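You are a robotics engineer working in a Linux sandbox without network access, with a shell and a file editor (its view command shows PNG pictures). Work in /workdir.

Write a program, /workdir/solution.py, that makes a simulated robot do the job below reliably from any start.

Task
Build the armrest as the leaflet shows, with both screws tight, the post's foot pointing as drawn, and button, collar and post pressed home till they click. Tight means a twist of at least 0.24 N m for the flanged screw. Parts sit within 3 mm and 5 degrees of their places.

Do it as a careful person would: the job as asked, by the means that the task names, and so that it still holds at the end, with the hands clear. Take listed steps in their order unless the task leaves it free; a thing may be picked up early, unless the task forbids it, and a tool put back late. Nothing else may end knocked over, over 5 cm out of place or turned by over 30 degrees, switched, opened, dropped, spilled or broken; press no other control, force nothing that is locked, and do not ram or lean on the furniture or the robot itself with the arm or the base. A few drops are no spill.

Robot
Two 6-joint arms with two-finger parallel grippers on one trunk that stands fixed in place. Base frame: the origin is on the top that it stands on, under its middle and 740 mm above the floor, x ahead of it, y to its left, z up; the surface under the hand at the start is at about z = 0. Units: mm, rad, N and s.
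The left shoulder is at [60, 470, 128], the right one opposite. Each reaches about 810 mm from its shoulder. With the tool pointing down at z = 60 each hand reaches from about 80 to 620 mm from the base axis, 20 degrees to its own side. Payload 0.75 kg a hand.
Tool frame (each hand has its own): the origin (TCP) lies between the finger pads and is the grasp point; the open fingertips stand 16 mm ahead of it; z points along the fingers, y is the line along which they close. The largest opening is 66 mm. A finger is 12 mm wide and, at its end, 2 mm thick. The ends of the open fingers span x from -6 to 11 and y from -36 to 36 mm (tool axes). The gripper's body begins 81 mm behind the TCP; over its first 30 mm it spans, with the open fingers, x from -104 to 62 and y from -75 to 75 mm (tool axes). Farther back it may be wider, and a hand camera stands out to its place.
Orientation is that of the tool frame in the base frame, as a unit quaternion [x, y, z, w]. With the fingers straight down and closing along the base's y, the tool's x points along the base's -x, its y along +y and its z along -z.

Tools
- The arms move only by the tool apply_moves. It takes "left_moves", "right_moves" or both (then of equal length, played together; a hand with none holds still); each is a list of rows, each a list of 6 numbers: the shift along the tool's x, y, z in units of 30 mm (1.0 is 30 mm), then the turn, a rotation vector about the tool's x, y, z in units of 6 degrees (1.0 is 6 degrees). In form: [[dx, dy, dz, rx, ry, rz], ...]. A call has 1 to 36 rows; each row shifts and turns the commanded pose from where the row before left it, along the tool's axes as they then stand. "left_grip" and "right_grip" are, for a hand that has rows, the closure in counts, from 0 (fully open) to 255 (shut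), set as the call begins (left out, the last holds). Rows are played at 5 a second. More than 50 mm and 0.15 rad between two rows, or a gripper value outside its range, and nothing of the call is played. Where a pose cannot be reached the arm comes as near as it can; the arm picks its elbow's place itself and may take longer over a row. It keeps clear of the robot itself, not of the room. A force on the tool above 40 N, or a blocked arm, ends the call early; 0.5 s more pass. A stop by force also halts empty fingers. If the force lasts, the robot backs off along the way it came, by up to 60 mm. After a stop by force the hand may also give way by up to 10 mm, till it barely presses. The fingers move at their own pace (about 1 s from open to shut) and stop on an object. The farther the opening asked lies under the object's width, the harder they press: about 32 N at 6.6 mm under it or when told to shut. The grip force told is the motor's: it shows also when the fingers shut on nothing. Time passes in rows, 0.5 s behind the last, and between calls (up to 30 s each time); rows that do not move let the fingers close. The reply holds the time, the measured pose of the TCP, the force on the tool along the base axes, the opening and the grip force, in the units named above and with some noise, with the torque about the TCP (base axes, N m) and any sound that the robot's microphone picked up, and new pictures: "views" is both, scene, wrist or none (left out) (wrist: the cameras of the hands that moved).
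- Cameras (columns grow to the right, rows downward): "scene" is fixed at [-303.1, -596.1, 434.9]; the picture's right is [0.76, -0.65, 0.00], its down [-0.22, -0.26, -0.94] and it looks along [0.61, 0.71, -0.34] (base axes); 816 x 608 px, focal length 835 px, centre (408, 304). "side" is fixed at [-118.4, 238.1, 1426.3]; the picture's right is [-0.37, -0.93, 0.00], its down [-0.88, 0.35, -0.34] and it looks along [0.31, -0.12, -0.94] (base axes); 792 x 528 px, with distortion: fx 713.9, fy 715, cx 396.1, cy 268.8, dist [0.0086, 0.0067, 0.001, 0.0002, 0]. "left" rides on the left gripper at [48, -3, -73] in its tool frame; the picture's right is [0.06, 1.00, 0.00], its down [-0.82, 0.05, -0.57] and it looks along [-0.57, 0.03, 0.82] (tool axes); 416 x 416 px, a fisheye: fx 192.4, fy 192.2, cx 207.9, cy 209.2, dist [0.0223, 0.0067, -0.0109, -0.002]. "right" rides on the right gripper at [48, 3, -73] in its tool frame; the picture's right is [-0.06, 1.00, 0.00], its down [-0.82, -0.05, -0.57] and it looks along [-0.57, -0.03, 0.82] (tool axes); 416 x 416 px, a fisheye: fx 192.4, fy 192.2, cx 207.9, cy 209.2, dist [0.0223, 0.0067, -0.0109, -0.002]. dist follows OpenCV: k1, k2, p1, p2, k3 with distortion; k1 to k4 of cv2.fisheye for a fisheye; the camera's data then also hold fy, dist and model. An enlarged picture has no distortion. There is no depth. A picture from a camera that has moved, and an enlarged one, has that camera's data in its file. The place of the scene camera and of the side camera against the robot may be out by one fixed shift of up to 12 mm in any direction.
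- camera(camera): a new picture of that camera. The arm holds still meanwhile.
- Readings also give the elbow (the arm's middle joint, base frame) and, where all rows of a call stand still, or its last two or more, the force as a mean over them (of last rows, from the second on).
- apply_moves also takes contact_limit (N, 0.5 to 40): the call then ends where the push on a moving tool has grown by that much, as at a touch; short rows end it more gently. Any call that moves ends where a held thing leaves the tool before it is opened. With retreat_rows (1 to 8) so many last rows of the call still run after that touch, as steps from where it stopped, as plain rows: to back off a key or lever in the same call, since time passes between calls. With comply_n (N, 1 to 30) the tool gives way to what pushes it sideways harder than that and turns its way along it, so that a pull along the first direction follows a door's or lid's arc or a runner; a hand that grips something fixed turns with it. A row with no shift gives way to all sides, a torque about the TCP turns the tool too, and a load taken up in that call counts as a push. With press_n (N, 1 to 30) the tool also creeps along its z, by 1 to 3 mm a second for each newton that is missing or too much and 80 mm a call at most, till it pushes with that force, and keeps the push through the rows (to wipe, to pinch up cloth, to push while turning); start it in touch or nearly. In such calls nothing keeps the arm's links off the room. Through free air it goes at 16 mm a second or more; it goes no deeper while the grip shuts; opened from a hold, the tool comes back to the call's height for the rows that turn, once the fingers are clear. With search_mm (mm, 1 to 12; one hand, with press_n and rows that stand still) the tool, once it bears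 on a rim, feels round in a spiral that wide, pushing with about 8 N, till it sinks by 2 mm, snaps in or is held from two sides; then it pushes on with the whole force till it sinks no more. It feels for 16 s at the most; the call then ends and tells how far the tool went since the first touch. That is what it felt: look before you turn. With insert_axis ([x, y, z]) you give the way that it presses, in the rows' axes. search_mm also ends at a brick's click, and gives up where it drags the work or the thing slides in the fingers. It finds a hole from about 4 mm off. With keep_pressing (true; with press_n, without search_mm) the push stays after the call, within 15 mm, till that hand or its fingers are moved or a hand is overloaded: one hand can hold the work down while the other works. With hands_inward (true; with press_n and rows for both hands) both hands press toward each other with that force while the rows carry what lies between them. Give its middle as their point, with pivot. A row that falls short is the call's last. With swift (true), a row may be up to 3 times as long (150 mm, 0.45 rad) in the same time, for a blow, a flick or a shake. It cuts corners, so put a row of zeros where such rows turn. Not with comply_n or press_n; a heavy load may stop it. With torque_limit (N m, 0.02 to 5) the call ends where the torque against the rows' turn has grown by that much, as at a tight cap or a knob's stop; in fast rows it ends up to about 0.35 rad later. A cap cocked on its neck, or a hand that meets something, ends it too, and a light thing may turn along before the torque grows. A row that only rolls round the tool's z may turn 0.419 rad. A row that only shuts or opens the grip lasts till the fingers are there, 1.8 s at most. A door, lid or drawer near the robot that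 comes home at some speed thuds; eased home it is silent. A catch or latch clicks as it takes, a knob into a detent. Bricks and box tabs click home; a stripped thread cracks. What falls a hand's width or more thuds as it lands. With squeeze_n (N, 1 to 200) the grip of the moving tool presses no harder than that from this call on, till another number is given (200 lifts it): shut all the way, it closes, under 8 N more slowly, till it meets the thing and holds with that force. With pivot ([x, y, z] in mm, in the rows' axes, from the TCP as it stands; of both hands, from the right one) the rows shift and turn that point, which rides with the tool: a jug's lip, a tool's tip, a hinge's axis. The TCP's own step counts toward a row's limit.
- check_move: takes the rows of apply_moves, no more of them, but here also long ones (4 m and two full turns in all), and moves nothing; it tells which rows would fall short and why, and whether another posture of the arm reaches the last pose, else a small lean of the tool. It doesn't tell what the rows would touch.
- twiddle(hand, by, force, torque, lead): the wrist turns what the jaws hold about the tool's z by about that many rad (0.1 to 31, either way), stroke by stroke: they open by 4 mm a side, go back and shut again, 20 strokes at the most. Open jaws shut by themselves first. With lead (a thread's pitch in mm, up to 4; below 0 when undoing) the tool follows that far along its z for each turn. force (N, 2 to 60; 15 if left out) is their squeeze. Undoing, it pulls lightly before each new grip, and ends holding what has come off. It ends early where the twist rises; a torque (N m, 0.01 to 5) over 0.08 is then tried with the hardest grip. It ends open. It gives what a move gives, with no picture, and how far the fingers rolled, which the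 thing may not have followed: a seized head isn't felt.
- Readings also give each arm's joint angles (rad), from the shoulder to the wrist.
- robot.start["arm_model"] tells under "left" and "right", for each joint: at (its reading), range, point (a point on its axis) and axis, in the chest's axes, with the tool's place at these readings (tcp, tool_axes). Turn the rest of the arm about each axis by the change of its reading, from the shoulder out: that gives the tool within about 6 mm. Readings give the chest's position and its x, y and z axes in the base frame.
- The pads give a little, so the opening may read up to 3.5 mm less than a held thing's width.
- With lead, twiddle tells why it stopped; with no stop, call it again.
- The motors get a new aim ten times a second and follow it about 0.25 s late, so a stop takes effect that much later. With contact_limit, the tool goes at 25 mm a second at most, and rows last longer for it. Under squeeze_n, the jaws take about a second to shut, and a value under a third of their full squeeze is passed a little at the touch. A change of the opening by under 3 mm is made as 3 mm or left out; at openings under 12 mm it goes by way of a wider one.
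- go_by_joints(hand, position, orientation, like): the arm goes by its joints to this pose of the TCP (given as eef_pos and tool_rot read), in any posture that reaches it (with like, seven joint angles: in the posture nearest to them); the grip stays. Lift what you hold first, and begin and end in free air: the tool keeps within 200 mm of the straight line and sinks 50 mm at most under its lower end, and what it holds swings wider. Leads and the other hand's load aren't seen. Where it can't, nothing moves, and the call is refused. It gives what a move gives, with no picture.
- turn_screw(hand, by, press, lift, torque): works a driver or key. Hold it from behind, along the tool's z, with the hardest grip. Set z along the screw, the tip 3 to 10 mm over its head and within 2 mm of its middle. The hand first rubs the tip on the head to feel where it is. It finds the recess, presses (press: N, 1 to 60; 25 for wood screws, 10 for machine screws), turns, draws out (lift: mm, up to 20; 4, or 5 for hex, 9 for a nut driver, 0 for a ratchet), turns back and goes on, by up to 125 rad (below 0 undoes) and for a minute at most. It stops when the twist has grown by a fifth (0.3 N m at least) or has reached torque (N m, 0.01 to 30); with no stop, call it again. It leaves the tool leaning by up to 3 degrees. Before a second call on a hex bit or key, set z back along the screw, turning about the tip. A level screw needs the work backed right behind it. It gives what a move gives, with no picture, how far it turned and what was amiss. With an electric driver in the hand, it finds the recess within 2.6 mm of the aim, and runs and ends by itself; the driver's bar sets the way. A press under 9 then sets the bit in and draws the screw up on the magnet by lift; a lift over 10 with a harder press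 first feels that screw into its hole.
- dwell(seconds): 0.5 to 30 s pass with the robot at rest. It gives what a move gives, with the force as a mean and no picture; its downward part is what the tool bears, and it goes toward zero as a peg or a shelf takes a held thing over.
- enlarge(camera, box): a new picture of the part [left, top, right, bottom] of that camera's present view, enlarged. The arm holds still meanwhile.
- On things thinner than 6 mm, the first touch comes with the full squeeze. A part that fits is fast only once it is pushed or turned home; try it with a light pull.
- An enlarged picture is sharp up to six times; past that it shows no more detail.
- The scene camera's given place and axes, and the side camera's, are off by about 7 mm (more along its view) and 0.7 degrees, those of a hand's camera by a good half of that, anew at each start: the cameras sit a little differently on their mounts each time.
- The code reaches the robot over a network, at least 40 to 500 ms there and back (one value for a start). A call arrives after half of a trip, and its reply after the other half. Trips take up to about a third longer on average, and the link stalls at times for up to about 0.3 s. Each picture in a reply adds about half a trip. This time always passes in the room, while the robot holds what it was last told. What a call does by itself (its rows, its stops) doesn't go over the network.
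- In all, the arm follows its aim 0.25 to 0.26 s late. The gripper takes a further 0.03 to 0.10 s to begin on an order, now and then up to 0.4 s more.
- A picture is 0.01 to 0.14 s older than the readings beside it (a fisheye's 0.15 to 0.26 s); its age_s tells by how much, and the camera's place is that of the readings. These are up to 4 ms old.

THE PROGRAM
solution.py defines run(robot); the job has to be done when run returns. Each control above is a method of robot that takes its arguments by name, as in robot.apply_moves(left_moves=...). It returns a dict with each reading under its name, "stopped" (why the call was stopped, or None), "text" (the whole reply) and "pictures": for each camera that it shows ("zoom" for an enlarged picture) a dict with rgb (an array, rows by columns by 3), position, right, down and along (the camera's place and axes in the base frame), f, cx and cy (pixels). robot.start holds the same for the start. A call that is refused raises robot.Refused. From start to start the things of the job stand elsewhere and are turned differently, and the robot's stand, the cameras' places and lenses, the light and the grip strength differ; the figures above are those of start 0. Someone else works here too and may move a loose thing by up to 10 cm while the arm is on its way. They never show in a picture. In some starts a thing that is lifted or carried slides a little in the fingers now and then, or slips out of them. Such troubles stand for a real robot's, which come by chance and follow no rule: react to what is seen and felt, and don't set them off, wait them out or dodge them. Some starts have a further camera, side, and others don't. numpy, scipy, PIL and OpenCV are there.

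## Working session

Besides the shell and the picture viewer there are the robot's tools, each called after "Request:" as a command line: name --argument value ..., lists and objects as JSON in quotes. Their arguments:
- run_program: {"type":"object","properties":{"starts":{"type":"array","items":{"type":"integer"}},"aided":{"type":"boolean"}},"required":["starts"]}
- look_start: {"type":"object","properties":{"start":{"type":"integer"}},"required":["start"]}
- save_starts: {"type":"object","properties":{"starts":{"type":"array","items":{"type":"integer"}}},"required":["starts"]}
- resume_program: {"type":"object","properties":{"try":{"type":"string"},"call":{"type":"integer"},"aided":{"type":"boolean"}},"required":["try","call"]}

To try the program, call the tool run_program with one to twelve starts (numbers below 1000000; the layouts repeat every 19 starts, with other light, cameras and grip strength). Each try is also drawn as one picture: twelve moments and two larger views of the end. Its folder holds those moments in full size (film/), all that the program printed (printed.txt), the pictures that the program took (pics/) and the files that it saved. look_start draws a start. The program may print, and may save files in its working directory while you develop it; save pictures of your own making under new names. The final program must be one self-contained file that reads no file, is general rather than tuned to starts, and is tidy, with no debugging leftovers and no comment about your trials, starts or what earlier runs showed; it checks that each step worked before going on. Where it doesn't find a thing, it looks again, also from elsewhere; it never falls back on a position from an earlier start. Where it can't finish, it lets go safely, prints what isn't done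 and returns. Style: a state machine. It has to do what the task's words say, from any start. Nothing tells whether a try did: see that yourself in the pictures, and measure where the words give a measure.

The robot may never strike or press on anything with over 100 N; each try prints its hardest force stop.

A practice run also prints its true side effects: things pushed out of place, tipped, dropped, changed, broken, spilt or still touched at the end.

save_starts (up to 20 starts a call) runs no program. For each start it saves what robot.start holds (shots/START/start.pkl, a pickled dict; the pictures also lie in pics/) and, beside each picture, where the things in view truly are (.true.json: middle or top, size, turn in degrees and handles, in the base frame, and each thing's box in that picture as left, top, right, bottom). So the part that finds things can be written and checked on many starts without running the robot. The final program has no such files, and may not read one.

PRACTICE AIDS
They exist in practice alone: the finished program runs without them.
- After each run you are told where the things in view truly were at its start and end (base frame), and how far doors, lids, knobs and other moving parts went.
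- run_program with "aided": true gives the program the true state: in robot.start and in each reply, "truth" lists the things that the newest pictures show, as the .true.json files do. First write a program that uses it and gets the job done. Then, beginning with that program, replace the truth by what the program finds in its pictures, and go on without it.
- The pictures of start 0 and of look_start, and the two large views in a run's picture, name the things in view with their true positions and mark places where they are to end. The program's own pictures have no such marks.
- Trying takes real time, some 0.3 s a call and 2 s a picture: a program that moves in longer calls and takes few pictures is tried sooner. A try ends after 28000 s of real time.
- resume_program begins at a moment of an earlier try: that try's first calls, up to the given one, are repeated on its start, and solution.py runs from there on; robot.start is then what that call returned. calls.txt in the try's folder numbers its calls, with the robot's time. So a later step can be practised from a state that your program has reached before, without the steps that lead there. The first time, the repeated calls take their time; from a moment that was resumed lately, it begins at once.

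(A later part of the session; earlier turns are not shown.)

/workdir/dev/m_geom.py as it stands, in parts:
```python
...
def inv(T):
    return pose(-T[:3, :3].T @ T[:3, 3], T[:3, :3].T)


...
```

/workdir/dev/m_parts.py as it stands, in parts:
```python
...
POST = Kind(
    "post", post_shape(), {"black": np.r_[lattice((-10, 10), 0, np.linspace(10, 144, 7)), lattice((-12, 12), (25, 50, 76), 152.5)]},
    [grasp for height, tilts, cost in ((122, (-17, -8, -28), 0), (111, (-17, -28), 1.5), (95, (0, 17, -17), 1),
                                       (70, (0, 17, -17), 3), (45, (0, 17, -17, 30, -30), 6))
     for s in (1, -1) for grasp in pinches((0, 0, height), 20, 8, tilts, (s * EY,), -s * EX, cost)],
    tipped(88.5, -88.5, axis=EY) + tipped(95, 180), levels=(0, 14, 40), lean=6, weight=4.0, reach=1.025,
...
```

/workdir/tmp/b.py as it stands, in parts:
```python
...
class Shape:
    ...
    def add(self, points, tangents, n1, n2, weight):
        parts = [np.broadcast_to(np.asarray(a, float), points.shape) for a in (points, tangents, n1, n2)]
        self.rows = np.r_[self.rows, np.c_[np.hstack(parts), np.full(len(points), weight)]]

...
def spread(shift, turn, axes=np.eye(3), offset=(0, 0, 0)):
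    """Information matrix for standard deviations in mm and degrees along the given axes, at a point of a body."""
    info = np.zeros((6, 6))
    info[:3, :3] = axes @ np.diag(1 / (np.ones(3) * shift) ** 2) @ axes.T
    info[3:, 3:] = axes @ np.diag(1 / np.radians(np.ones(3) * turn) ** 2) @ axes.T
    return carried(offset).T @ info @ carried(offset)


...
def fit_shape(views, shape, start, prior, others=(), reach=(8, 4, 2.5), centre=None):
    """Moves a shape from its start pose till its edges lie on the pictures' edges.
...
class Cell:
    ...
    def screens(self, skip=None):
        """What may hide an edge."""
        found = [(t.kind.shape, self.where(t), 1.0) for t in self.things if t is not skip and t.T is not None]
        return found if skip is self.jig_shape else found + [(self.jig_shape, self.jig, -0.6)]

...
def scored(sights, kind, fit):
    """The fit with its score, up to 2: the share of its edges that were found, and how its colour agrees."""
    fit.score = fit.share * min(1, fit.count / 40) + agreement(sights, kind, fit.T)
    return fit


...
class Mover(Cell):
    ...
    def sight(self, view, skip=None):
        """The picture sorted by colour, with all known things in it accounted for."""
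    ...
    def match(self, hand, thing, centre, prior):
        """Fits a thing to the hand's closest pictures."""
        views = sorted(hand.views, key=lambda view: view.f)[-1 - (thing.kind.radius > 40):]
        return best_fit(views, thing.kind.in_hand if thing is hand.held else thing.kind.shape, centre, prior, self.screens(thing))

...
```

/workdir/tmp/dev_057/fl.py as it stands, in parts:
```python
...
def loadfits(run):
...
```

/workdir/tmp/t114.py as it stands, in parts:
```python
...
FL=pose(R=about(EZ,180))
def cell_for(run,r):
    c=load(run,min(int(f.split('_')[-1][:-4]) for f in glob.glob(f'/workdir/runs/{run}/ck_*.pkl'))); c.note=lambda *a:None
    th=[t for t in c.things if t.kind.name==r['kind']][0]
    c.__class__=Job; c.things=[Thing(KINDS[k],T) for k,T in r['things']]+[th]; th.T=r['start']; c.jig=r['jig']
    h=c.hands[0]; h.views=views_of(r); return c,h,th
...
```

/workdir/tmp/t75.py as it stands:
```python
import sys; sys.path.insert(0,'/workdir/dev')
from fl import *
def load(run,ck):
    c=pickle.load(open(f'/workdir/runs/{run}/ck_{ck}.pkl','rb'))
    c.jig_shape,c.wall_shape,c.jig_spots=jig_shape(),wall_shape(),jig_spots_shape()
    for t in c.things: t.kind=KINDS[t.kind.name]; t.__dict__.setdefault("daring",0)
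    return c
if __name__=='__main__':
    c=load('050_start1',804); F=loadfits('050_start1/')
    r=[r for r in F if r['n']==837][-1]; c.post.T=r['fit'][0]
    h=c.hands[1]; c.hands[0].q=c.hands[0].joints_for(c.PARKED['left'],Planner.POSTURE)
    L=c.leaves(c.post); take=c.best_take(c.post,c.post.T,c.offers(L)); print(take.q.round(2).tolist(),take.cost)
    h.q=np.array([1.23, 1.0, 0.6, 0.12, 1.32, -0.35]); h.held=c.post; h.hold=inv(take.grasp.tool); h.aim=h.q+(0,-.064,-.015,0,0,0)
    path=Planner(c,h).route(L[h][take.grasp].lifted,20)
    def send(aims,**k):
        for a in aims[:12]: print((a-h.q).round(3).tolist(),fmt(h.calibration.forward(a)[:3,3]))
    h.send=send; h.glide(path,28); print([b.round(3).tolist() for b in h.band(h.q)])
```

```bash
cd /workdir && cat dev/m_job.py dev/m_find.py; sed -n '/def post_shape/,/^def /p' dev/m_shapes.py
```

```text
from m_screw import *


# ---------------------------------------------------------------------------
# The job as a state machine
# ---------------------------------------------------------------------------
class State(enum.Enum):
    SURVEY = "finding the parts"
    ARRANGE = "laying the parts within reach"
    PLATE = "laying the plate over the studs"
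    SLEEVE = "setting the sleeve over the studs"
    INSERT = "setting the screws in"
    RUN_DOWN = "running the screws down"
    TIGHTEN = "tightening the screws"
    STOW = "putting the screwdriver back"
    SPRING = "setting the spring in"
    BUTTON = "pressing the button home"
    COLLAR = "pressing the collar home"
    POST = "pressing the post home"
    CLEAR = "taking the hands clear"
    DONE = "done"


class Job(Screwer):
    TRIES = 12      # troubles in one state before the job is given up

    def __init__(self, robot):
        super().__init__(robot)
        self.state = State.SURVEY
        self.troubles = collections.Counter()

    def run(self):
        with contextlib.suppress(Overdue):
            while self.state is not State.DONE and self.troubles[self.state] < self.TRIES:
                self.step()
        if self.state is State.DONE:
            print("The armrest is built.")
            return
        self.deadline = self.clock + 300
        if self.jig is not None:
            with contextlib.suppress(Trouble, Overdue):
                self.recover()
                self.do_clear()
        states = list(State)
        print("Not done:", "; ".join(state.value for state in states[states.index(self.state):-1]))

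    def step(self):
        try:
            self.attempt = None
            self.state = getattr(self, "do_" + self.state.name.lower())()
            self.note("state", None, self.state.name)
        except Trouble as trouble:
            print(f"{self.state.value}: {trouble}")
            self.troubles[self.state] += 1
            if self.attempt:
                self.attempt.hand.mishaps[self.attempt.grasp] += 1.5
            self.recover()

    def recover(self):
        """Frees both hands and sets down what they still hold."""
        for hand in self.hands if self.jig is not None else ():
            for attempt in range(4):
                try:
                    self.free(hand, anywhere=attempt == 3)
                    break
                except Trouble as trouble:
                    print(f"freeing the {hand.side} hand: {trouble}")

    def free(self, hand, anywhere):
        hand.relax()
        if self.still_holds(hand) and hand.held.fixed:
            self.release(hand, hand.opening + 9)
        elif not hand.held and (hand.opening < 15 or hand.squeeze > 8):
            hand.pause(opening=max(15, hand.opening + 10))
        self.retreat(hand)
        if hand.held and anywhere:
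            self.let_go(hand)
        elif hand.held:
            self.put_back(hand)

    # -- the states; each returns the next one ---------------------------------
    def do_survey(self):
        pictures = self.robot.start["pictures"]
        if self.troubles[self.state]:
            for hand in self.hands:
                hand.move(hand.T @ pose((10, 0, -12), about(EZ, 12)))
            pictures = {name: self.call("camera", camera=name)["pictures"][name] for name in pictures}
        self.search(self.find_fixtures(pictures))
        return State.ARRANGE

    def do_arrange(self):
        if self.troubles[self.state] < 2:
            if self.missing():
                self.move_aside(self.post)
            self.pair_screws()
            for thing in list(self.seats)[2:]:
                self.keep_in_reach(thing)
        return State.PLATE

    def pair_screws(self):
        """The screws are alike, so each is meant for the stud on its own side."""
        right, left = self.screws
        if not any(screw.T is None or self.near_seat(screw) for screw in self.screws) and right.middle[1] > left.middle[1]:
            right.T, left.T = left.T, right.T

    def do_plate(self):
        self.find_studs()
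        self.mount(self.plate)
        return State.SLEEVE

    def do_sleeve(self):
        self.find_studs()
        self.mount(self.sleeve)
        return State.INSERT

    def do_insert(self):
        self.pair_screws()
        for screw in self.screws:
            self.mount(screw)
        return State.RUN_DOWN

    def do_run_down(self):
        if not all(screw.fixed for screw in self.screws):
            return State.INSERT
        for screw in self.screws:
            if screw.T[2, 3] > self.SEATED + 1.5:
                self.run_down(screw)
        if self.troubles[self.state] < 4 and any(screw.T[2, 3] > self.SEATED + 2.5 for screw in self.screws):
            raise Trouble("a screw is not down yet")
        return State.TIGHTEN

    def do_tighten(self):
        hand = self.fetch(self.driver, {self.hands[1]: dict.fromkeys(DRIVING, 0)})
        for screw in self.screws:
            if screw not in self.tight:
                self.tighten(hand, screw)
        return State.STOW

    def do_stow(self):
        hand = self.hands[1]
        if hand.held:
            self.put_back(hand)
        self.search()
        if self.driver.T is not None and self.stowed():
            return State.SPRING
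        self.troubles[State.STOW] += 1
        self.fetch(self.driver, {hand: dict.fromkeys(DRIVER.grasps, 0)})
        return State.STOW

    def stowed(self):
        off = math.dist(self.driver.middle, apply(self.home, DRIVER.middle))
        return off < 35 and angle(self.driver.T[:3, 2], self.home[:3, 2]) < 18

    def do_spring(self):
        self.mount(self.spring)
        return State.BUTTON

    def do_button(self):
        self.mount(self.button)
        return State.COLLAR

    def do_collar(self):
        self.mount(self.collar)
        self.collar.T = COLLAR.nearest(self.collar.T, self.sleeve.T)
        return State.POST

    def do_post(self):
        self.mount(self.post)
        return State.CLEAR

    def do_clear(self):
        for hand in self.hands:
            self.park(hand)
        return State.DONE


def run(robot):
    Job(robot).run()
from m_cell import *


# ---------------------------------------------------------------------------
# Finding things by their colours and outlines
# ---------------------------------------------------------------------------
def tints(view):
    """Per pixel, on a log scale: red against blue, green against both, and brightness."""
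    red, green, blue = np.log(view.smooth + 8).transpose(2, 0, 1)
    return np.dstack([red - blue, green - (red + blue) / 2, (red + green + blue) / 3])


def level_grid(xs, ys, height):
    return np.stack(np.meshgrid(xs, ys, [height], indexing="ij"), -1)[:, :, 0].astype(float)


def find_jig(view, shape):
    """The jig as one picture shows it, found by the blue pad in its cradle."""
    grid = level_grid(np.arange(100, 600, 4), np.arange(-350, 400, 4), PAD_TOP - 3)
    pixels = view.project(grid)
    tint, shown = sample(tints(view), pixels), view.shows(pixels)
    if shown.sum() < 500:
        return Fit(np.eye(4))
    bench = np.percentile(tint[shown], 60, axis=0)
    warm, bright = tint[..., 0] - bench[0], tint[..., 2] - bench[2]
    votes = np.float32(shown * (1.0 * (warm < -0.62) * (bright > -0.7) - 0.5 * (warm > -0.2)))
    offsets, best = level_grid(np.arange(-140, 141, 4), np.arange(-140, 141, 4), 0), (0.0, None)
    for yaw in range(-30, 31, 3):
        inside = np.all(np.abs(offsets @ about(EZ, yaw)) < (43, 118, 1), -1)
        score = cv2.filter2D(votes, -1, np.float32(inside / inside.sum()), borderType=cv2.BORDER_CONSTANT)
        if score.max() > best[0]:
            best = (score.max(), pose(grid.reshape(-1, 3)[score.argmax()] * (1, 1, 0), about(EZ, yaw)))
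    if best[0] < 0.2:
        return Fit(np.eye(4))
    fits = []
    for turn in (-4, 0, 4):
        start = best[1] @ pose(R=about(EZ, turn))
        start = search_shape(view, shape, start, 20, turns=range(-4, 5, 2))[1]
        fits.append(fit_shape([view], shape, start, spread(15, 2), reach=(6, 4, 3, 2)))
    return max(fits, key=lambda fit: fit.share - 0.3 * fit.rms)


def ramp(values, low, high):
    return np.clip((values - low) / (high - low), 0, 1).astype(np.float32)


class Sight:
    """A hand's picture at half size, sorted by colour against the bench round about."""

    def __init__(self, view):
        self.view, self.eye = view, view.T[:3, 3]
        self.rays = view.rays(np.stack(np.meshgrid(np.arange(0, view.width, 2), np.arange(0, view.height, 2)), -1))
        self.valid = view.valid[::2, ::2] > 0
        self.floor = self.eye + self.rays * (self.eye[2] / np.maximum(-self.rays[..., 2:], 1e-3))
        self.depth = np.full(self.valid.shape, np.inf)      # how far off the nearest known thing is
        self.claimed = np.zeros_like(self.valid)            # where a known part's colour is to be expected
        self.maps = {}

    def sort(self, low, high):
        """Works out the colours, given the corners of the bench."""
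        self.within = np.all((self.floor[..., :2] > low) & (self.floor[..., :2] < high), -1)
        tint, bench = tints(self.view)[::2, ::2], self.valid & self.within & np.isinf(self.depth)
        bench = bench if bench.sum() > 200 else np.ones_like(bench)
        usual = np.percentile(tint[bench], 60, axis=0)
        plain = np.float32(bench & np.all(np.abs(tint - usual) < (0.17, 0.06, 0.45), -1))[..., None]
        blurred = cv2.GaussianBlur(np.dstack([tint * plain, plain]), (0, 0), 14)
        warm, green, bright = (tint - (blurred[..., :3] + 0.02 * usual) / (blurred[..., 3:] + 0.02)).transpose(2, 0, 1)
        grey = ramp(-warm, 0.08, 0.19) * ramp(warm + 0.1 * bright, -0.72, -0.58) * ramp(-green, -0.2, -0.12)
        dark = np.maximum(ramp(-bright, 0.7, 0.95) * ramp(-warm, -0.3, -0.15), grey * ramp(-bright, 0.15, 0.4))
        self.maps = {"grey": grey, "dark": np.maximum(dark, 0.4 * grey), "black": np.maximum(dark, 0.7 * grey),
                     "pale": grey * ramp(bright, -0.65, -0.35) * self.within, "white": grey * ramp(bright, 0.0, 0.2),
                     "orange": ramp(warm, 0.32, 0.48) * ramp(-green, -0.19, -0.13),
                     "yellow": ramp(warm, 0.05, 0.2) * ramp(green, 0.11, 0.19)}
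        self.maps["coiled"] = np.maximum(grey, ramp(self.stripes(np.ascontiguousarray(tint[..., 2])), 0.27, 0.55))
        self.maps["bench"] = 1 - np.max([grey, dark, ramp(np.abs(warm), 0.35, 0.5), ramp(np.abs(green), 0.11, 0.19)], 0)

    def stripes(self, bright):
        """The contrast of stripes as fine as a spring's coils. A plain edge has none."""
        far = np.median(np.linalg.norm(self.floor - self.eye, axis=2))
        brush = cv2.getStructuringElement(cv2.MORPH_ELLIPSE, (max(3, int(2.2 * self.view.f / far) | 1),) * 2)
        return cv2.morphologyEx(bright, cv2.MORPH_CLOSE, brush) - cv2.morphologyEx(bright, cv2.MORPH_OPEN, brush)

    def distances(self, shape, T, grow=0.0):
        """How far off the shape is at each pixel."""
        eye, rays = apply(inv(T), self.eye), self.rays @ T[:3, :3]
        middle, radius = shape.ball()
        near = rays @ (middle - eye) > math.sqrt(max((middle - eye) @ (middle - eye) - (radius + grow) ** 2, 0))
        near |= np.linalg.norm(middle - eye) < radius + grow
        found = np.full(near.shape, np.inf)
        found[near] = shape.entry(eye, rays[near], grow)
        return found

    def explain(self, shape, T, claim=None):
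        """Takes in a known thing; its colour counts for nothing else, or only that of `claim`."""
        self.depth = np.minimum(self.depth, self.distances(shape, T, -1.0))
        self.claimed |= np.isfinite(self.distances(claim or shape, T, 3.0))

    def patches(self):
        """The middles and areas of the patches on the bench that nothing known explains."""
        far = np.linalg.norm(self.floor - self.eye, axis=2)
        strange = (1 - self.maps["bench"]) * (self.valid & self.within & ~self.claimed & (far < 560))
        labels, count = ndimage.label(strange > 0.3, np.ones((3, 3)))
        found = []
        for k in range(1, count + 1):
            chosen = labels == k
            area = (strange[chosen] * (2 * far[chosen] / self.view.f) ** 2).sum()
            middle = np.average(self.floor[chosen], 0, strange[chosen])
            found.append((middle + (self.eye - middle) * 10 / self.eye[2], area))
        return [(middle, area) for middle, area in found if area > 30]

    def read(self, colour, points):
        """How much of a colour there is at each point, and how much that reading counts."""
        pixels = self.view.project(points)
        col, row = np.clip(np.rint(pixels / 2), 0, len(self.valid) - 1).astype(int).T
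        far = np.linalg.norm(points - self.eye, axis=1)
        weight = self.view.shows(pixels, 0) * (far < self.depth[row, col] + 6) * np.minimum(1, (350 / far) ** 2)
        return self.maps[colour][row, col], weight * np.where(self.claimed[row, col], 0.15, 1)

    def overlap(self, kind, T):
        """Pixels of the part's colour that it covers, pixels that it covers, and pixels of its colour beside it."""
        colour = np.max([self.maps[name] for name in kind.marks], 0) * (self.valid & ~self.claimed)
        distances = self.distances(kind.shape, T)
        covered = np.isfinite(distances) & (distances < self.depth + 6) & self.valid & ~self.claimed
        beside = np.isfinite(self.distances(kind.shape, T, 9)) & ~covered
        return vec(colour[covered].sum(), covered.sum(), colour[beside].sum())


def agreement(sights, kind, T):
    """How well a thing's outline and the patch of its colour agree, from 0 to 1."""
    hit, covered, beside = sum(sight.overlap(kind, T) for sight in sights)
    return hit / (covered + beside + 5)


def likeness(sights, marks, axes, origins):
    """How well a thing's marks have their colours, for one set of axes at many places."""
    total, count = 0.0, 0
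    for colour, points in marks.items():
        spots = (origins[:, None] + points @ axes.T).reshape(-1, 3)
        value, weight = np.array([sight.read(colour, spots) for sight in sights]).transpose(1, 0, 2)
        total += (((value * weight).sum(0) + 0.04) / (weight.sum(0) + 0.1)).reshape(len(origins), -1).sum(1)
        count += len(points)
    return total / count


def propose(sights, kind, rest, places, yaws):
    """The likeliest poses of a thing that rests in this way on one of these places."""
    colour, points = next(iter(kind.marks.items()))
    anchor, few = points[0], {name: marks[1::3] for name, marks in kind.marks.items()}
    places = places + apply(rest, anchor)[2] * EZ
    places = places[np.argsort(-likeness(sights, {colour: np.zeros((1, 3))}, np.eye(3), places))[:1500]]
    found = []
    for yaw in [0] if kind.round and abs(rest[2, 2]) > 0.99 else yaws:
        R = about(EZ, yaw) @ rest[:3, :3]
        origins = places - R @ anchor
        origins = origins[np.argsort(-likeness(sights, few, R, origins))[:150]]
        scores = likeness(sights, kind.marks, R, origins)
        top = origins[scores.argmax()]
        alike = (scores > scores.max() - 0.02) & (np.linalg.norm((origins - top) * (1, 1, 50), axis=1) < 0.3 * kind.radius + 3)
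        found.append((scores.max(), pose(origins[alike].mean(0), R)))
    kept = []
    for score, T in sorted(found, key=lambda option: -option[0]):
        if score > 0.35 and all(apart(T @ twin, other)[1] > 18 for other in kept for twin in kind.twins[:1 if kind.round else 4]):
            kept.append(T)
    return kept[:6]


def scored(sights, kind, fit):
    """The fit with its score, up to 2: the share of its edges that were found, and how its colour agrees."""
    fit.score = fit.share * min(1, fit.count / 40) + agreement(sights, kind, fit.T)
    return fit


def recognise(sights, kind, places, screens, yaws=range(0, 360, 10)):
    """For each way that a thing can rest, the pose that suits the pictures best, with its score."""
    views, fits = [sight.view for sight in sights], []
    prior = spread((8, 8, 2 * kind.lean - 1.5), (kind.lean, kind.lean, 10))
    for rest in kind.rests:
        options = [(agreement(sights, kind, T), T) for T in propose(sights, kind, rest, places, yaws)]
        options = [T for value, T in sorted(options, key=lambda option: -option[0])[:3] if value > 0.2]
        tried = [fit_shape(views, kind.shape, T, prior, screens, (9, 6, 4, 2.5)) for T in options]
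        fits.append(max((scored(sights, kind, fit) for fit in tried), key=lambda fit: fit.score, default=Fit(rest)))
    return fits


def footings(shape, T, middle, half, step):
    """Places round a point where a small part could rest: on the bench, or on top of a fixed shape."""
    span = np.arange(-half, half + 1, step)
    grid = level_grid(middle[0] + span, middle[1] + span, 0)
    eye = middle + 1e5 * EZ
    rays = (grid.reshape(-1, 3) - eye) @ T[:3, :3]
    tops = np.maximum(eye[2] * (1 - shape.entry(apply(inv(T), eye), rays, 0)), 0).round().reshape(grid.shape[:2])
    size = int(20 / step) | 1
    return np.concatenate([grid[ndimage.maximum_filter(tops == top, size)] + top * EZ for top in np.unique(tops)])
def post_shape():
    shape = Shape(2.0)
    shape.block(0, 0, 2, 150, 20, 10, trim=2, foot=True)
    shape.block(0, 36.5, 150, 155, 24, 48.5, trim=1)
    return shape


def driver_shape(handle=1.0, shaft=0.4, bit=2.0, shoulder=1.0):
```

```bash
cd /workdir && cat tmp/t114.py; ls; ls -d tries/* 2>/dev/null | tail -15; cat dev/aid.py | head -100
```

```text
import sys; sys.path.insert(0,'/workdir/dev'); sys.path.insert(0,'/workdir/tmp')
from t75 import *
import glob
FL=pose(R=about(EZ,180))
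def cell_for(run,r):
    c=load(run,min(int(f.split('_')[-1][:-4]) for f in glob.glob(f'/workdir/runs/{run}/ck_*.pkl'))); c.note=lambda *a:None
    th=[t for t in c.things if t.kind.name==r['kind']][0]
    c.__class__=Job; c.things=[Thing(KINDS[k],T) for k,T in r['things']]+[th]; th.T=r['start']; c.jig=r['jig']
    h=c.hands[0]; h.views=views_of(r); return c,h,th
if __name__=='__main__':
  for run in ('059_start0','059_start2','059_start5','059_start10','059_start17','058_start79'):
    for r in loadfits(run+'/'):
        if r['kind']=='post' and r['by']=='inspect':
            c,h,th=cell_for(run,r); S=[c.sight(h.views[-1],th)]
            print(run,r['n'],['%.2f/%.2f'%(f.share,f.score) for f in (scored(S,POST,c.match(h,th,T,r['prior'])) for T in (r['start'],r['start']@FL))])
build.py
dev
pics
runs
shots
solution.py
start0
tmp
tools_montage.py
from m_job import *
import pickle, os, sys, copy, time, traceback
from util import overlay, tile
np.set_printoptions(linewidth=200,suppress=True,precision=1)
DEG=vec(1,1,1,57.3,57.3,57.3)
NAMES={'backing plate':PLATE,'arm sleeve':SLEEVE,'button spring':SPRING,'flanged screw':SCREW,'height button':BUTTON,'guide collar':COLLAR,'arm post':POST,'cross screwdriver':DRIVER,'arm pad':PAD}
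KINDS={k.name:k for k in (PAD,PLATE,SLEEVE,SCREW,SPRING,BUTTON,COLLAR,POST,DRIVER,LEAFLET,STAND)}
class Rec:
    """dev wrapper: counts calls, remembers truth"""
    def __init__(s,robot,n=0):
        s.r=robot; s.Refused=robot.Refused; s.start=robot.start; s.n=n; s.time=robot.start.get('time_s',0); s.last=robot.start; s.truth=robot.start.get('truth',[]); s.out=open('log.txt','w',buffering=1); s.trace=open('trace.txt','w',buffering=1); s.fits=open('fits.pkl','wb')
    def __getattr__(s,name):
        def f(**k):
            if time.time()-T0>REAL_LIMIT: raise RuntimeError('real time is up')
            r=getattr(s.r,name)(**k); s.n+=1
            for cam,p in r.get('pictures',{}).items(): p['file']='%03d_%s'%(s.n,cam)
            if 'time_s' in r: s.time=r['time_s']; s.last=r
            if r.get('truth') and r.get('pictures'): s.truth=(r['truth']+s.truth)[:60]
            if r.get('stopped') or 'heard' in r:
                print(f'  [{s.n} {name}]',r.get('stopped'),r.get('heard'),file=s.out)
            return r
        return f
def fmt(x):
    if isinstance(x,(float,np.floating)): return '%.2f'%x
    if isinstance(x,np.ndarray): return '['+' '.join('%.1f'%v if np.abs(x).max()>2 else '%.2f'%v for v in x)+']'
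    return str(x)
_send,_view=Hand.send,View.__init__
def traced(h,aims,opening=None,free=True,**o):
    a0,q0=h.aim.copy(),h.q.copy(); m=lambda x:' '.join('%4.0f'%(1e3*v) for v in x)
    try: return _send(h,aims,opening,free,**o)
    finally:
        r=h.cell.robot; pt=h.hold[:3,3] if h.held else TIP
        if hasattr(r,'trace'): print('%d %s %2d %-10s da %s |dq %s |a-q %s |ld %s |'%(r.n,h.side[0],len(aims),sys._getframe(2).f_code.co_name[:10],m(h.aim-a0),m(h.q-q0),m(h.aim-h.q),m(h.band(h.q)[0])),fmt(apply(h.T,pt)),fmt(h.force),'%.2f'%h.torque[2],h.opening,file=r.trace)
def viewed(v,picture):
    _view(v,picture); v.file=picture.get('file')
Hand.send,View.__init__=traced,viewed
class DevJob(Job):
    shots=0; shift0=None; until=None
    def true_of(s,kind,p):
        ts=[t for t in s.robot.truth if NAMES.get(t['name']) is kind]
        if s.shift0 is None:
            pad=[t for t in s.robot.start.get('truth',[]) if t['name']=='arm pad']
            if not pad or s.jig is None: return ''
            s.shift0=s.jig@pose(-vec(*pad[0]['centre'])*(1,1,0))
        if not ts: return ''
        if kind is SCREW: ts=[t for t in ts if np.linalg.norm(apply(s.shift0,t['centre'])-p)<40] or ts
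        t=ts[0]; e=p-apply(s.shift0,t['centre'])
        return 'ERR %s yaw %d tilt %d z %s'%(fmt(e),t['yaw'],t['tilt'],t['foot_top_z'][0])
    def note(s,tag,hand=None,*a):
        try: s.note1(tag,hand,*a)
        except Exception: traceback.print_exc(file=s.robot.out)
        if tag=='state':
            s.checkpoint(a[0])
            if a[0]==s.until: s.state=State.DONE
    def note1(s,tag,hand,*a):
        head=f'{s.robot.n} {s.robot.time:.0f}s {tag} {hand.side[0] if hand else ""}'; out=s.robot.out
        if a and isinstance(a[-1],Fit):
            thing,f=a; s.shots+=1; was=s.where(thing); p=apply(f.T,thing.kind.middle)
            print(head,thing.kind.name,'sh %.2f n %d sc %.2f'%(f.share,f.count,f.score),'moved',fmt(np.r_[p-apply(was,thing.kind.middle),gap(f.T,was)[3:]*57.3]) if was is not None else '','p',fmt(p),'tilt %.0f'%angle(f.T[:3,2],EZ),s.true_of(thing.kind,p),f'#{s.shots}',file=out)
            if hand:
                V=sorted(hand.views,key=lambda v:v.f)
                items=[(thing.kind.shape,f.T)]+[(sh,T) for sh,T,g in s.screens(thing)]
                tile([overlay(v,items) for v in V],len(V),f'n{s.shots:03d}_{tag}.jpg')
        elif tag=='examine':
            s.shots+=1; best=a[3]
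            print(head,fmt(a[0]),fmt(a[1]),' '.join('%s%d:%.2f'%(x[0][:3],x[1],x[2]) for x in a[2]),*[s.true_of(k,apply(T,k.middle)) for k,T in best],f'#{s.shots}',file=out)
            tile([overlay(v,[(k.shape,T) for k,T in best]) for v in hand.views],2,f'n{s.shots:03d}_{tag}.jpg')
        else: print(head,*[fmt(x) for x in a],file=out)
    def match(s,hand,thing,start,prior,*a,**k):
        fit=super().match(hand,thing,start,prior,*a,**k)
        pack=lambda v:(v.file,v.T,np.packbits(v.valid))
        s.true_of(thing.kind,start[:3,3])
        pickle.dump(dict(n=s.robot.n,by=sys._getframe(1).f_code.co_name,kind=thing.kind.name,start=start,prior=prior,a=a,k=k,views=[pack(v) for v in hand.views],T=hand.T,mount=hand.mount,
            things=[(t.kind.name,s.where(t)) for t in s.things if t is not thing and t.T is not None],jig=s.jig,fit=(fit.T,fit.share,fit.count),shift0=s.shift0,
            truth=[t for t in s.robot.truth if NAMES.get(t['name']) is thing.kind][:2]),s.robot.fits); s.robot.fits.flush()
        return fit
    def run(s):
        try: super().run()
        except Exception:
            traceback.print_exc(file=s.robot.out); print('CRASH',traceback.format_exc().strip().split('\n')[-1][:200])
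    def recover(s):
        print(s.robot.n,'TROUBLE',s.state.name,traceback.format_exc().strip().split('\n')[-1],[l.split(' in ')[-1] for l in traceback.format_exc().split('\n') if ' in ' in l and 'File' in l],file=s.robot.out)
        super().recover()
    def checkpoint(s,tag=''):
        r=s.robot; s.robot=None; views=[h.views for h in s.hands]
        for h in s.hands: h.views=[]
        pickle.dump(s,open(f'ck_{r.n}.pkl','wb')); s.robot=r
        for h,v in zip(s.hands,views): h.views=v
        print('checkpoint',r.n,tag,'real %.0f cpu %.0f'%(time.time()-T0,time.process_time()),file=r.out)
T0=time.time()
REAL_LIMIT=2500
def restore(robot,path):
    c=pickle.load(open(path,'rb')); c.robot=Rec(robot,int(path.split('_')[-1][:-4]))
    c.jig_shape,c.wall_shape,c.jig_spots=jig_shape(),wall_shape(),jig_spots_shape(); c.until=None
    for t in c.things: t.kind=KINDS[t.kind.name]; t.__dict__.setdefault('daring',0)
    c.__dict__.setdefault('home',None); c.__dict__.setdefault('clock',0); c.__dict__.setdefault('deadline',2800)
    for h in c.hands:
        if h.source and h.held: h.source.grasp=min(h.held.kind.grasps,key=lambda g:np.abs(g.tool-h.source.grasp.tool).sum())
    return c
def driver_pose(t): return pose((*t['centre'][:2],15.5),about(EZ,t['yaw']))@pose((100.5,0,0),about(EY,-90))
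```

```bash
cd /workdir && cat > tmp/t115.py <<'E'
from t114 import *
for run in ('059_start0','059_start2','059_start5','059_start10','059_start17','058_start79','058_start70','058_start71','058_start72','058_start76','058_start78','058_start80'):
    try: rs=list(loadfits(run+'/'))
    except Exception as e: print(run,e); continue
    seen=set()
    for r in rs:
        if r['kind']=='post' and r['by']=='measure_hold' and r['n'] not in seen:
            seen.add(r['n'])
            c,h,th=cell_for(run,r); h.held=th; h.T=r['T']; h.mount=r['mount']; h.hold=inv(r['T'])@r['start']
            print(run,r['n'],len(h.views),['%.2f/%d'%(f.share,f.count) for f in (c.match(h,th,T,r['prior']) for T in (r['start'],r['start']@FL))],flush=True)
E
cd tmp && time python t115.py 2>&1 | tail -60; sed -n '/def match/,/^    def /p;/def look/,/^    def /p;/def screens/,/^    def /p' ../dev/m_cell.py
```

```text
Traceback (most recent call last):
  File "/workdir/tmp/t115.py", line 9, in <module>
    c,h,th=cell_for(run,r); h.held=th; h.T=r['T']; h.mount=r['mount']; h.hold=inv(r['T'])@r['start']
                                       ^^^
AttributeError: property 'T' of 'Hand' object has no setter
    def screens(self, skip=None):
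        """What may hide an edge."""
        found = [(t.kind.shape, self.where(t), 1.0) for t in self.things if t is not skip and t.T is not None]
        return found if skip is self.jig_shape else found + [(self.jig_shape, self.jig, -0.6)]

    def fit_jig(self, hand, doubt):
real	0m0.473s
user	0m0.572s
sys	0m0.060s
```

```bash
cd /workdir && cat dev/m_cell.py dev/m_move.py; grep -n "def T" -A4 dev/m_hand.py
```

```text
from m_plan import *


# ---------------------------------------------------------------------------
# The bench: the jig, the things on it and both hands
# ---------------------------------------------------------------------------
class Cell:
    def __init__(self, robot):
        self.robot = robot
        self.clock, self.deadline = 0.0, 2800.0     # seconds
        self.lens = {side: View(robot.start["pictures"][side]) for side in ("left", "right")}
        self.hands = [Hand(self, side) for side in ("left", "right")]
        self.jig_shape, self.jig_spots, self.wall_shape = jig_shape(), jig_spots_shape(), wall_shape()
        self.jig = None
        self.pad, self.leaflet = Thing(PAD, fixed=True), Thing(LEAFLET, fixed=True)
        self.plate, self.driver, self.sleeve, self.post = Thing(PLATE), Thing(DRIVER), Thing(SLEEVE), Thing(POST)
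        self.screws = [Thing(SCREW), Thing(SCREW)]
        self.spring, self.button, self.collar = Thing(SPRING), Thing(BUTTON), Thing(COLLAR)
        self.things = [Thing(STAND, np.eye(4), fixed=True), self.pad, self.leaflet, self.plate, self.driver, self.sleeve,
                       self.post, *self.screws, self.spring, self.button, self.collar]
        self.heard = []
        self.attempt = None     # the stance of the latest try at taking something
        self.home = None        # where the screwdriver lay when it was first taken

    def call(self, control, **arguments):
        if self.clock > self.deadline:
            raise Overdue
        try:
            reply = getattr(self.robot, control)(**arguments)
        except self.robot.Refused as refusal:
            raise Trouble(f"{control} was refused: {refusal}") from refusal
        self.clock = reply.get("time_s", self.clock + 1)
        if "left_eef_pos" in reply:
            for hand in self.hands:
                hand.read(reply)
        if "heard" in reply:
            self.heard.append(str(reply["heard"]))
        return reply

    def other(self, hand):
        return self.hands[1 - self.hands.index(hand)]

    def where(self, thing):
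        for hand in self.hands:
            if hand.held is thing:
                return hand.T @ hand.hold
        return thing.T

    def screens(self, skip=None):
        """What may hide an edge."""
        found = [(t.kind.shape, self.where(t), 1.0) for t in self.things if t is not skip and t.T is not None]
        return found if skip is self.jig_shape else found + [(self.jig_shape, self.jig, -0.6)]

    def fit_jig(self, hand, doubt):
        """The jig as the hand's present pictures show it, and what they alone tell of its pose."""
        prior, others, start = np.linalg.inv(4 * doubt), self.screens(self.jig_shape), self.jig
        views = sorted(hand.views, key=lambda view: view.f)
        if math.degrees(math.sqrt(np.trace(doubt[3:, 3:]))) < 0.9:
            start = fit_shape(views[:1], self.jig_shape, start, prior, others, (3, 2), self.jig).T
        else:
            start = search_shape(views[0], self.jig_shape, start, 36, others, turns=range(-8, 9, 2))[1]
            fits = []
            for tip in ((0, 0), (2.5, 0), (-2.5, 0), (0, 2.5), (0, -2.5)):
                tipped = nudged(start, np.r_[0, 0, 0, np.radians(tip), 0])
                fits.append(fit_shape(views[:1], self.jig_shape, tipped, prior, others, (5, 4, 3, 2), self.jig))
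            start = max(fits, key=lambda fit: fit.share - 0.3 * fit.rms).T
        fit = fit_shape(views, self.jig_shape, start, prior, others, (4, 2.5, 2), self.jig)
        return fit, np.linalg.inv(fit.cov) - prior + spread(100, 30)

    def sight_jig(self, hand):
        """Corrects the hand's calibration by the jig, if its present pictures show enough of it. Tells whether they did."""
        T = hand.T
        lever, doubt = carried(self.jig[:3, 3] - T[:3, 3]), hand.calibration.doubt(hand.q)
        fit, information = self.fit_jig(hand, lever @ doubt @ lever.T)
        self.note("jig", hand, fit.share, fit.count, gap(fit.T, self.jig) * (1, 1, 1, 57, 57, 57))
        if fit.share < 0.62 and fit.count > 60:
            wider = self.fit_jig(hand, lever @ (doubt + np.linalg.inv(spread(5, 1.2))) @ lever.T)
            self.note("jig wider", hand, wider[0].share, wider[0].count, gap(wider[0].T, self.jig) * (1, 1, 1, 57, 57, 57))
            if wider[0].share > fit.share + 0.15 and wider[0].count > 300:
                fit, information = wider
        if fit.share < 0.55 or fit.count < (80 if hand.calibration.sightings else 400):
            return False
        error = np.linalg.solve(information, np.linalg.inv(fit.cov) @ gap(fit.T, self.jig))
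        error = np.where(np.abs(error) < 2 * np.abs(gap(fit.T, self.jig)) + 1e-3, error, gap(fit.T, self.jig))
        back = np.linalg.inv(lever)
        hand.calibration.learn(hand.q, self.jig @ inv(nudged(self.jig, error)) @ T, 2 * back @ np.linalg.inv(information) @ back.T)
        hand.refresh()
        return True
from m_find import *


# ---------------------------------------------------------------------------
# Going places and looking
# ---------------------------------------------------------------------------
class Mover(Cell):
    PARKED = {"left": pose((340, 380, 250), about(EZ, -20) @ DOWN), "right": pose((300, -430, 250), about(EZ, 20) @ DOWN)}

    def park(self, hand):
        if apart(hand.T, self.PARKED[hand.side])[0] > 40:
            self.drive(hand, hand.joints_for(self.PARKED[hand.side], Planner.POSTURE))

    def drive(self, hand, goal, opening=None):
        path = Planner(self, hand).route(goal, max(hand.opening, opening or 0))
        if path is None:
            raise Trouble(f"no free way for the {hand.side} hand")
        hand.take_aim()
        hand.glide(path, 28 if hand.held else 42, opening=opening)

    def travel(self, hand, goal, opening=None):
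        self.park(self.other(hand))
        self.drive(hand, goal, opening)

    def retreat(self, hand):
        """Lifts the hand, and what it holds, out of whatever it stands in."""
        planner = Planner(self, hand)
        for _ in range(7):
            if planner.margin(hand.q, hand.balls(hand.opening), planner.room) > 9:
                return
            path = None
            if hand.q[4] > 0.25:
                path = None if hand.held else hand.line(hand.T @ pose(-25 * EZ))
                path = path or hand.line(shifted(hand.T, 25 * EZ))
            hand.glide(path or [hand.sunk(-25, TIP)], 7, free=False)

    def look(self, hand, *spots):
        """A wide picture and close ones of (point, radius); the jig in them corrects the hand."""
        hand.pause()
        feet = [(*arm.chain.shoulder[:2], z, radius) for arm in self.hands for z, radius in ((10, 115), (100, 75))]
        hand.picture().mask_balls(np.r_[limb_balls(self.other(hand)), feet])
        for point, radius in spots:
            hand.picture(point, radius)
        return self.sight_jig(hand)

    def glance(self, point, far, turn, slant=14, hands=None):
        """Looks at a point with the nearest hand that can; tells which one did."""
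        for hand in hands or sorted(self.hands, key=lambda hand: np.linalg.norm(point - hand.chain.shoulder)):
            q = Planner(self, hand).vantage(point, far, turn if hand.side == "right" else -turn, slant)
            if q is not None:
                self.travel(hand, q, Hand.OPEN)
                self.look(hand, (point, 45) if far < 220 else (apply(self.jig, (-20, 0, 10)), 170))
                return hand
        return None

    def sight(self, view, skip=None):
        """The picture sorted by colour, with all known things in it accounted for."""
        sight = Sight(view)
        sight.explain(self.jig_shape, self.jig, self.jig_spots)
        for thing in self.things:
            if thing.T is not None and thing is not skip:
                sight.explain(thing.kind.shape, self.where(thing))
        sight.sort((50, -500), self.jig[:2, 3] + (140 if self.leaflet.T is None else 330, 560))
        return sight

    def match(self, hand, thing, centre, prior):
        """Fits a thing to the hand's closest pictures."""
        views = sorted(hand.views, key=lambda view: view.f)[-1 - (thing.kind.radius > 40):]
        return best_fit(views, thing.kind.in_hand if thing is hand.held else thing.kind.shape, centre, prior, self.screens(thing))

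    def refit(self, hand, thing, slack=1.5):
        """Measures a part of the armrest in the hand's present pictures, if they show enough of it."""
        fit = self.match(hand, thing, thing.T, spread((slack, slack, 0.1), (0.05, 0.05, slack / 3)))
        self.note("refit", hand, thing, fit)
        if fit.share > 0.5 and fit.count > 40:
            thing.T = fit.T
        return thing.T is fit.T
140:    def T(self):
141-        return self.calibration.forward(self.q)
142-
143-    @property
144-    def touching(self):
```

```bash
cd /workdir && sed -i "s/h.held=th; h.T=r\['T'\]; h.mount=r\['mount'\]; h.hold=inv(r\['T'\])@r\['start'\]/h.held=th; h.hold=inv(h.T)@r['start']/" tmp/t115.py && cd tmp && time python t115.py 2>&1 | tail -60
```

```text
059_start0 292 3 ['0.97/247', '0.97/255']
059_start0 295 1 ['0.84/108', '0.84/108']
059_start2 317 3 ['0.98/244', '0.95/245']
059_start2 320 1 ['0.95/121', '0.95/121']
059_start5 384 2 ['0.98/570', '0.67/319']
059_start5 419 3 ['0.98/262', '0.92/251']
059_start5 422 1 ['0.89/112', '0.89/112']
059_start10 419 3 ['0.98/245', '0.95/246']
059_start10 422 1 ['0.97/121', '0.97/121']
059_start17 426 2 ['0.99/599', '0.68/356']
059_start17 452 2 ['0.97/490', '0.75/344']
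059_start17 522 2 ['0.99/572', '0.54/322']
059_start17 548 3 ['0.97/247', '0.97/239']
059_start17 551 1 ['0.98/123', '0.98/123']
058_start79 787 2 ['0.99/631', '0.65/357']
058_start79 841 2 ['0.99/627', '0.66/359']
058_start79 868 3 ['0.77/210', '0.85/224']
058_start79 873 1 ['0.90/120', '0.90/120']
058_start70 737 3 ['1.00/253', '0.96/253']
058_start70 740 1 ['0.96/121', '0.96/121']
058_start71 655 3 ['0.98/256', '0.97/251']
058_start71 659 1 ['0.91/117', '0.91/117']
058_start72 767 3 ['0.99/252', '0.95/252']
058_start72 770 1 ['0.95/120', '0.95/120']
058_start76 742 3 ['1.00/239', '1.00/239']
058_start76 748 1 ['0.97/117', '0.97/117']
058_start78 689 2 ['0.98/487', '0.65/295']
058_start78 716 3 ['1.00/248', '0.96/244']
058_start78 719 1 ['0.95/118', '0.95/118']
058_start80 778 3 ['1.00/255', '0.98/256']
058_start80 781 1 ['0.93/119', '0.93/119']
real	0m11.779s
user	0m11.316s
sys	0m0.608s
```

```bash
cd /workdir && cat > tmp/t116.py <<'E'
from t114 import *
import os
runs=[d for d in sorted(os.listdir('/workdir/runs')) if d[:3] in ('059','058','056','055') and os.path.exists(f'/workdir/runs/{d}/fits.pkl')]
for run in runs:
    try: rs=list(loadfits(run+'/'))
    except Exception as e: print(run,e); continue
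    seen=set()
    for r in rs:
        if r['kind']=='post' and r['by']=='measure_hold' and r['n'] not in seen and len(r['views'])==3:
            seen.add(r['n'])
            c,h,th=cell_for(run,r); h.held=th; h.hold=inv(h.T)@r['fit'][0]
            V=sorted(h.views,key=lambda v:v.f)[:1]; S=[c.sight(V[0],th)]
            fs=[scored(S,POST,fit_shape(V,POST.shape,T,spread(1.5,1),c.screens(th),(6,4,2.5))) for T in (r['fit'][0],r['fit'][0]@FL)]
            print(run,r['n'],['%.2f/%d/%.2f'%(f.share,f.count,f.score) for f in fs],flush=True)
E
cd tmp && time python t116.py 2>&1 | tail -60
```

```text
055_start38 670 ['0.98/310/1.44', '0.71/163/1.18']
055_start39 935 ['0.98/301/1.51', '0.61/174/0.92']
055_start50 875 ['0.98/293/1.00', '0.55/159/0.57']
055_start51 760 ['0.99/280/1.02', '0.64/178/0.66']
055_start52 698 ['0.97/281/0.99', '0.63/177/0.65']
055_start53 728 ['0.96/302/1.34', '0.61/182/0.97']
055_start54 681 ['0.98/291/1.22', '0.65/190/0.97']
055_start57 596 ['0.40/130/0.92', '0.44/132/0.95']
055_start58 944 ['0.96/286/1.46', '0.59/167/0.94']
055_start60 683 ['0.94/278/0.95', '0.56/160/0.58']
056_start55 662 ['0.95/248/0.96', '0.61/164/0.62']
058_start67 774 ['0.93/269/1.46', '0.54/148/0.79']
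058_start70 737 ['1.00/299/1.56', '0.57/163/0.88']
058_start71 655 ['0.99/292/1.01', '0.63/174/0.64']
058_start72 767 ['0.96/292/0.98', '0.63/177/0.65']
058_start76 742 ['0.99/310/1.39', '0.60/173/0.94']
058_start78 716 ['0.98/297/1.53', '0.60/174/0.96']
058_start79 868 ['0.83/182/0.83', '0.59/133/0.60']
058_start80 778 ['0.99/274/1.01', '0.64/182/0.65']
058_start81 789 ['0.63/188/0.64', '0.54/157/0.55']
058_start82 686 ['0.97/297/1.01', '0.58/168/0.61']
059_start0 292 ['0.57/171/1.06', '0.92/270/1.51']
059_start1 402 ['0.92/272/0.93', '0.59/165/0.61']
059_start10 419 ['0.95/291/1.50', '0.57/165/0.94']
059_start14 369 ['0.97/239/1.02', '0.63/157/0.66']
059_start17 548 ['0.97/291/1.43', '0.52/149/0.77']
059_start2 317 ['0.99/305/1.57', '0.60/176/0.92']
059_start3 326 ['0.96/288/1.50', '0.64/179/0.93']
059_start5 419 ['0.97/284/1.11', '0.56/157/0.74']
real	0m6.247s
user	0m5.731s
sys	0m0.223s
```

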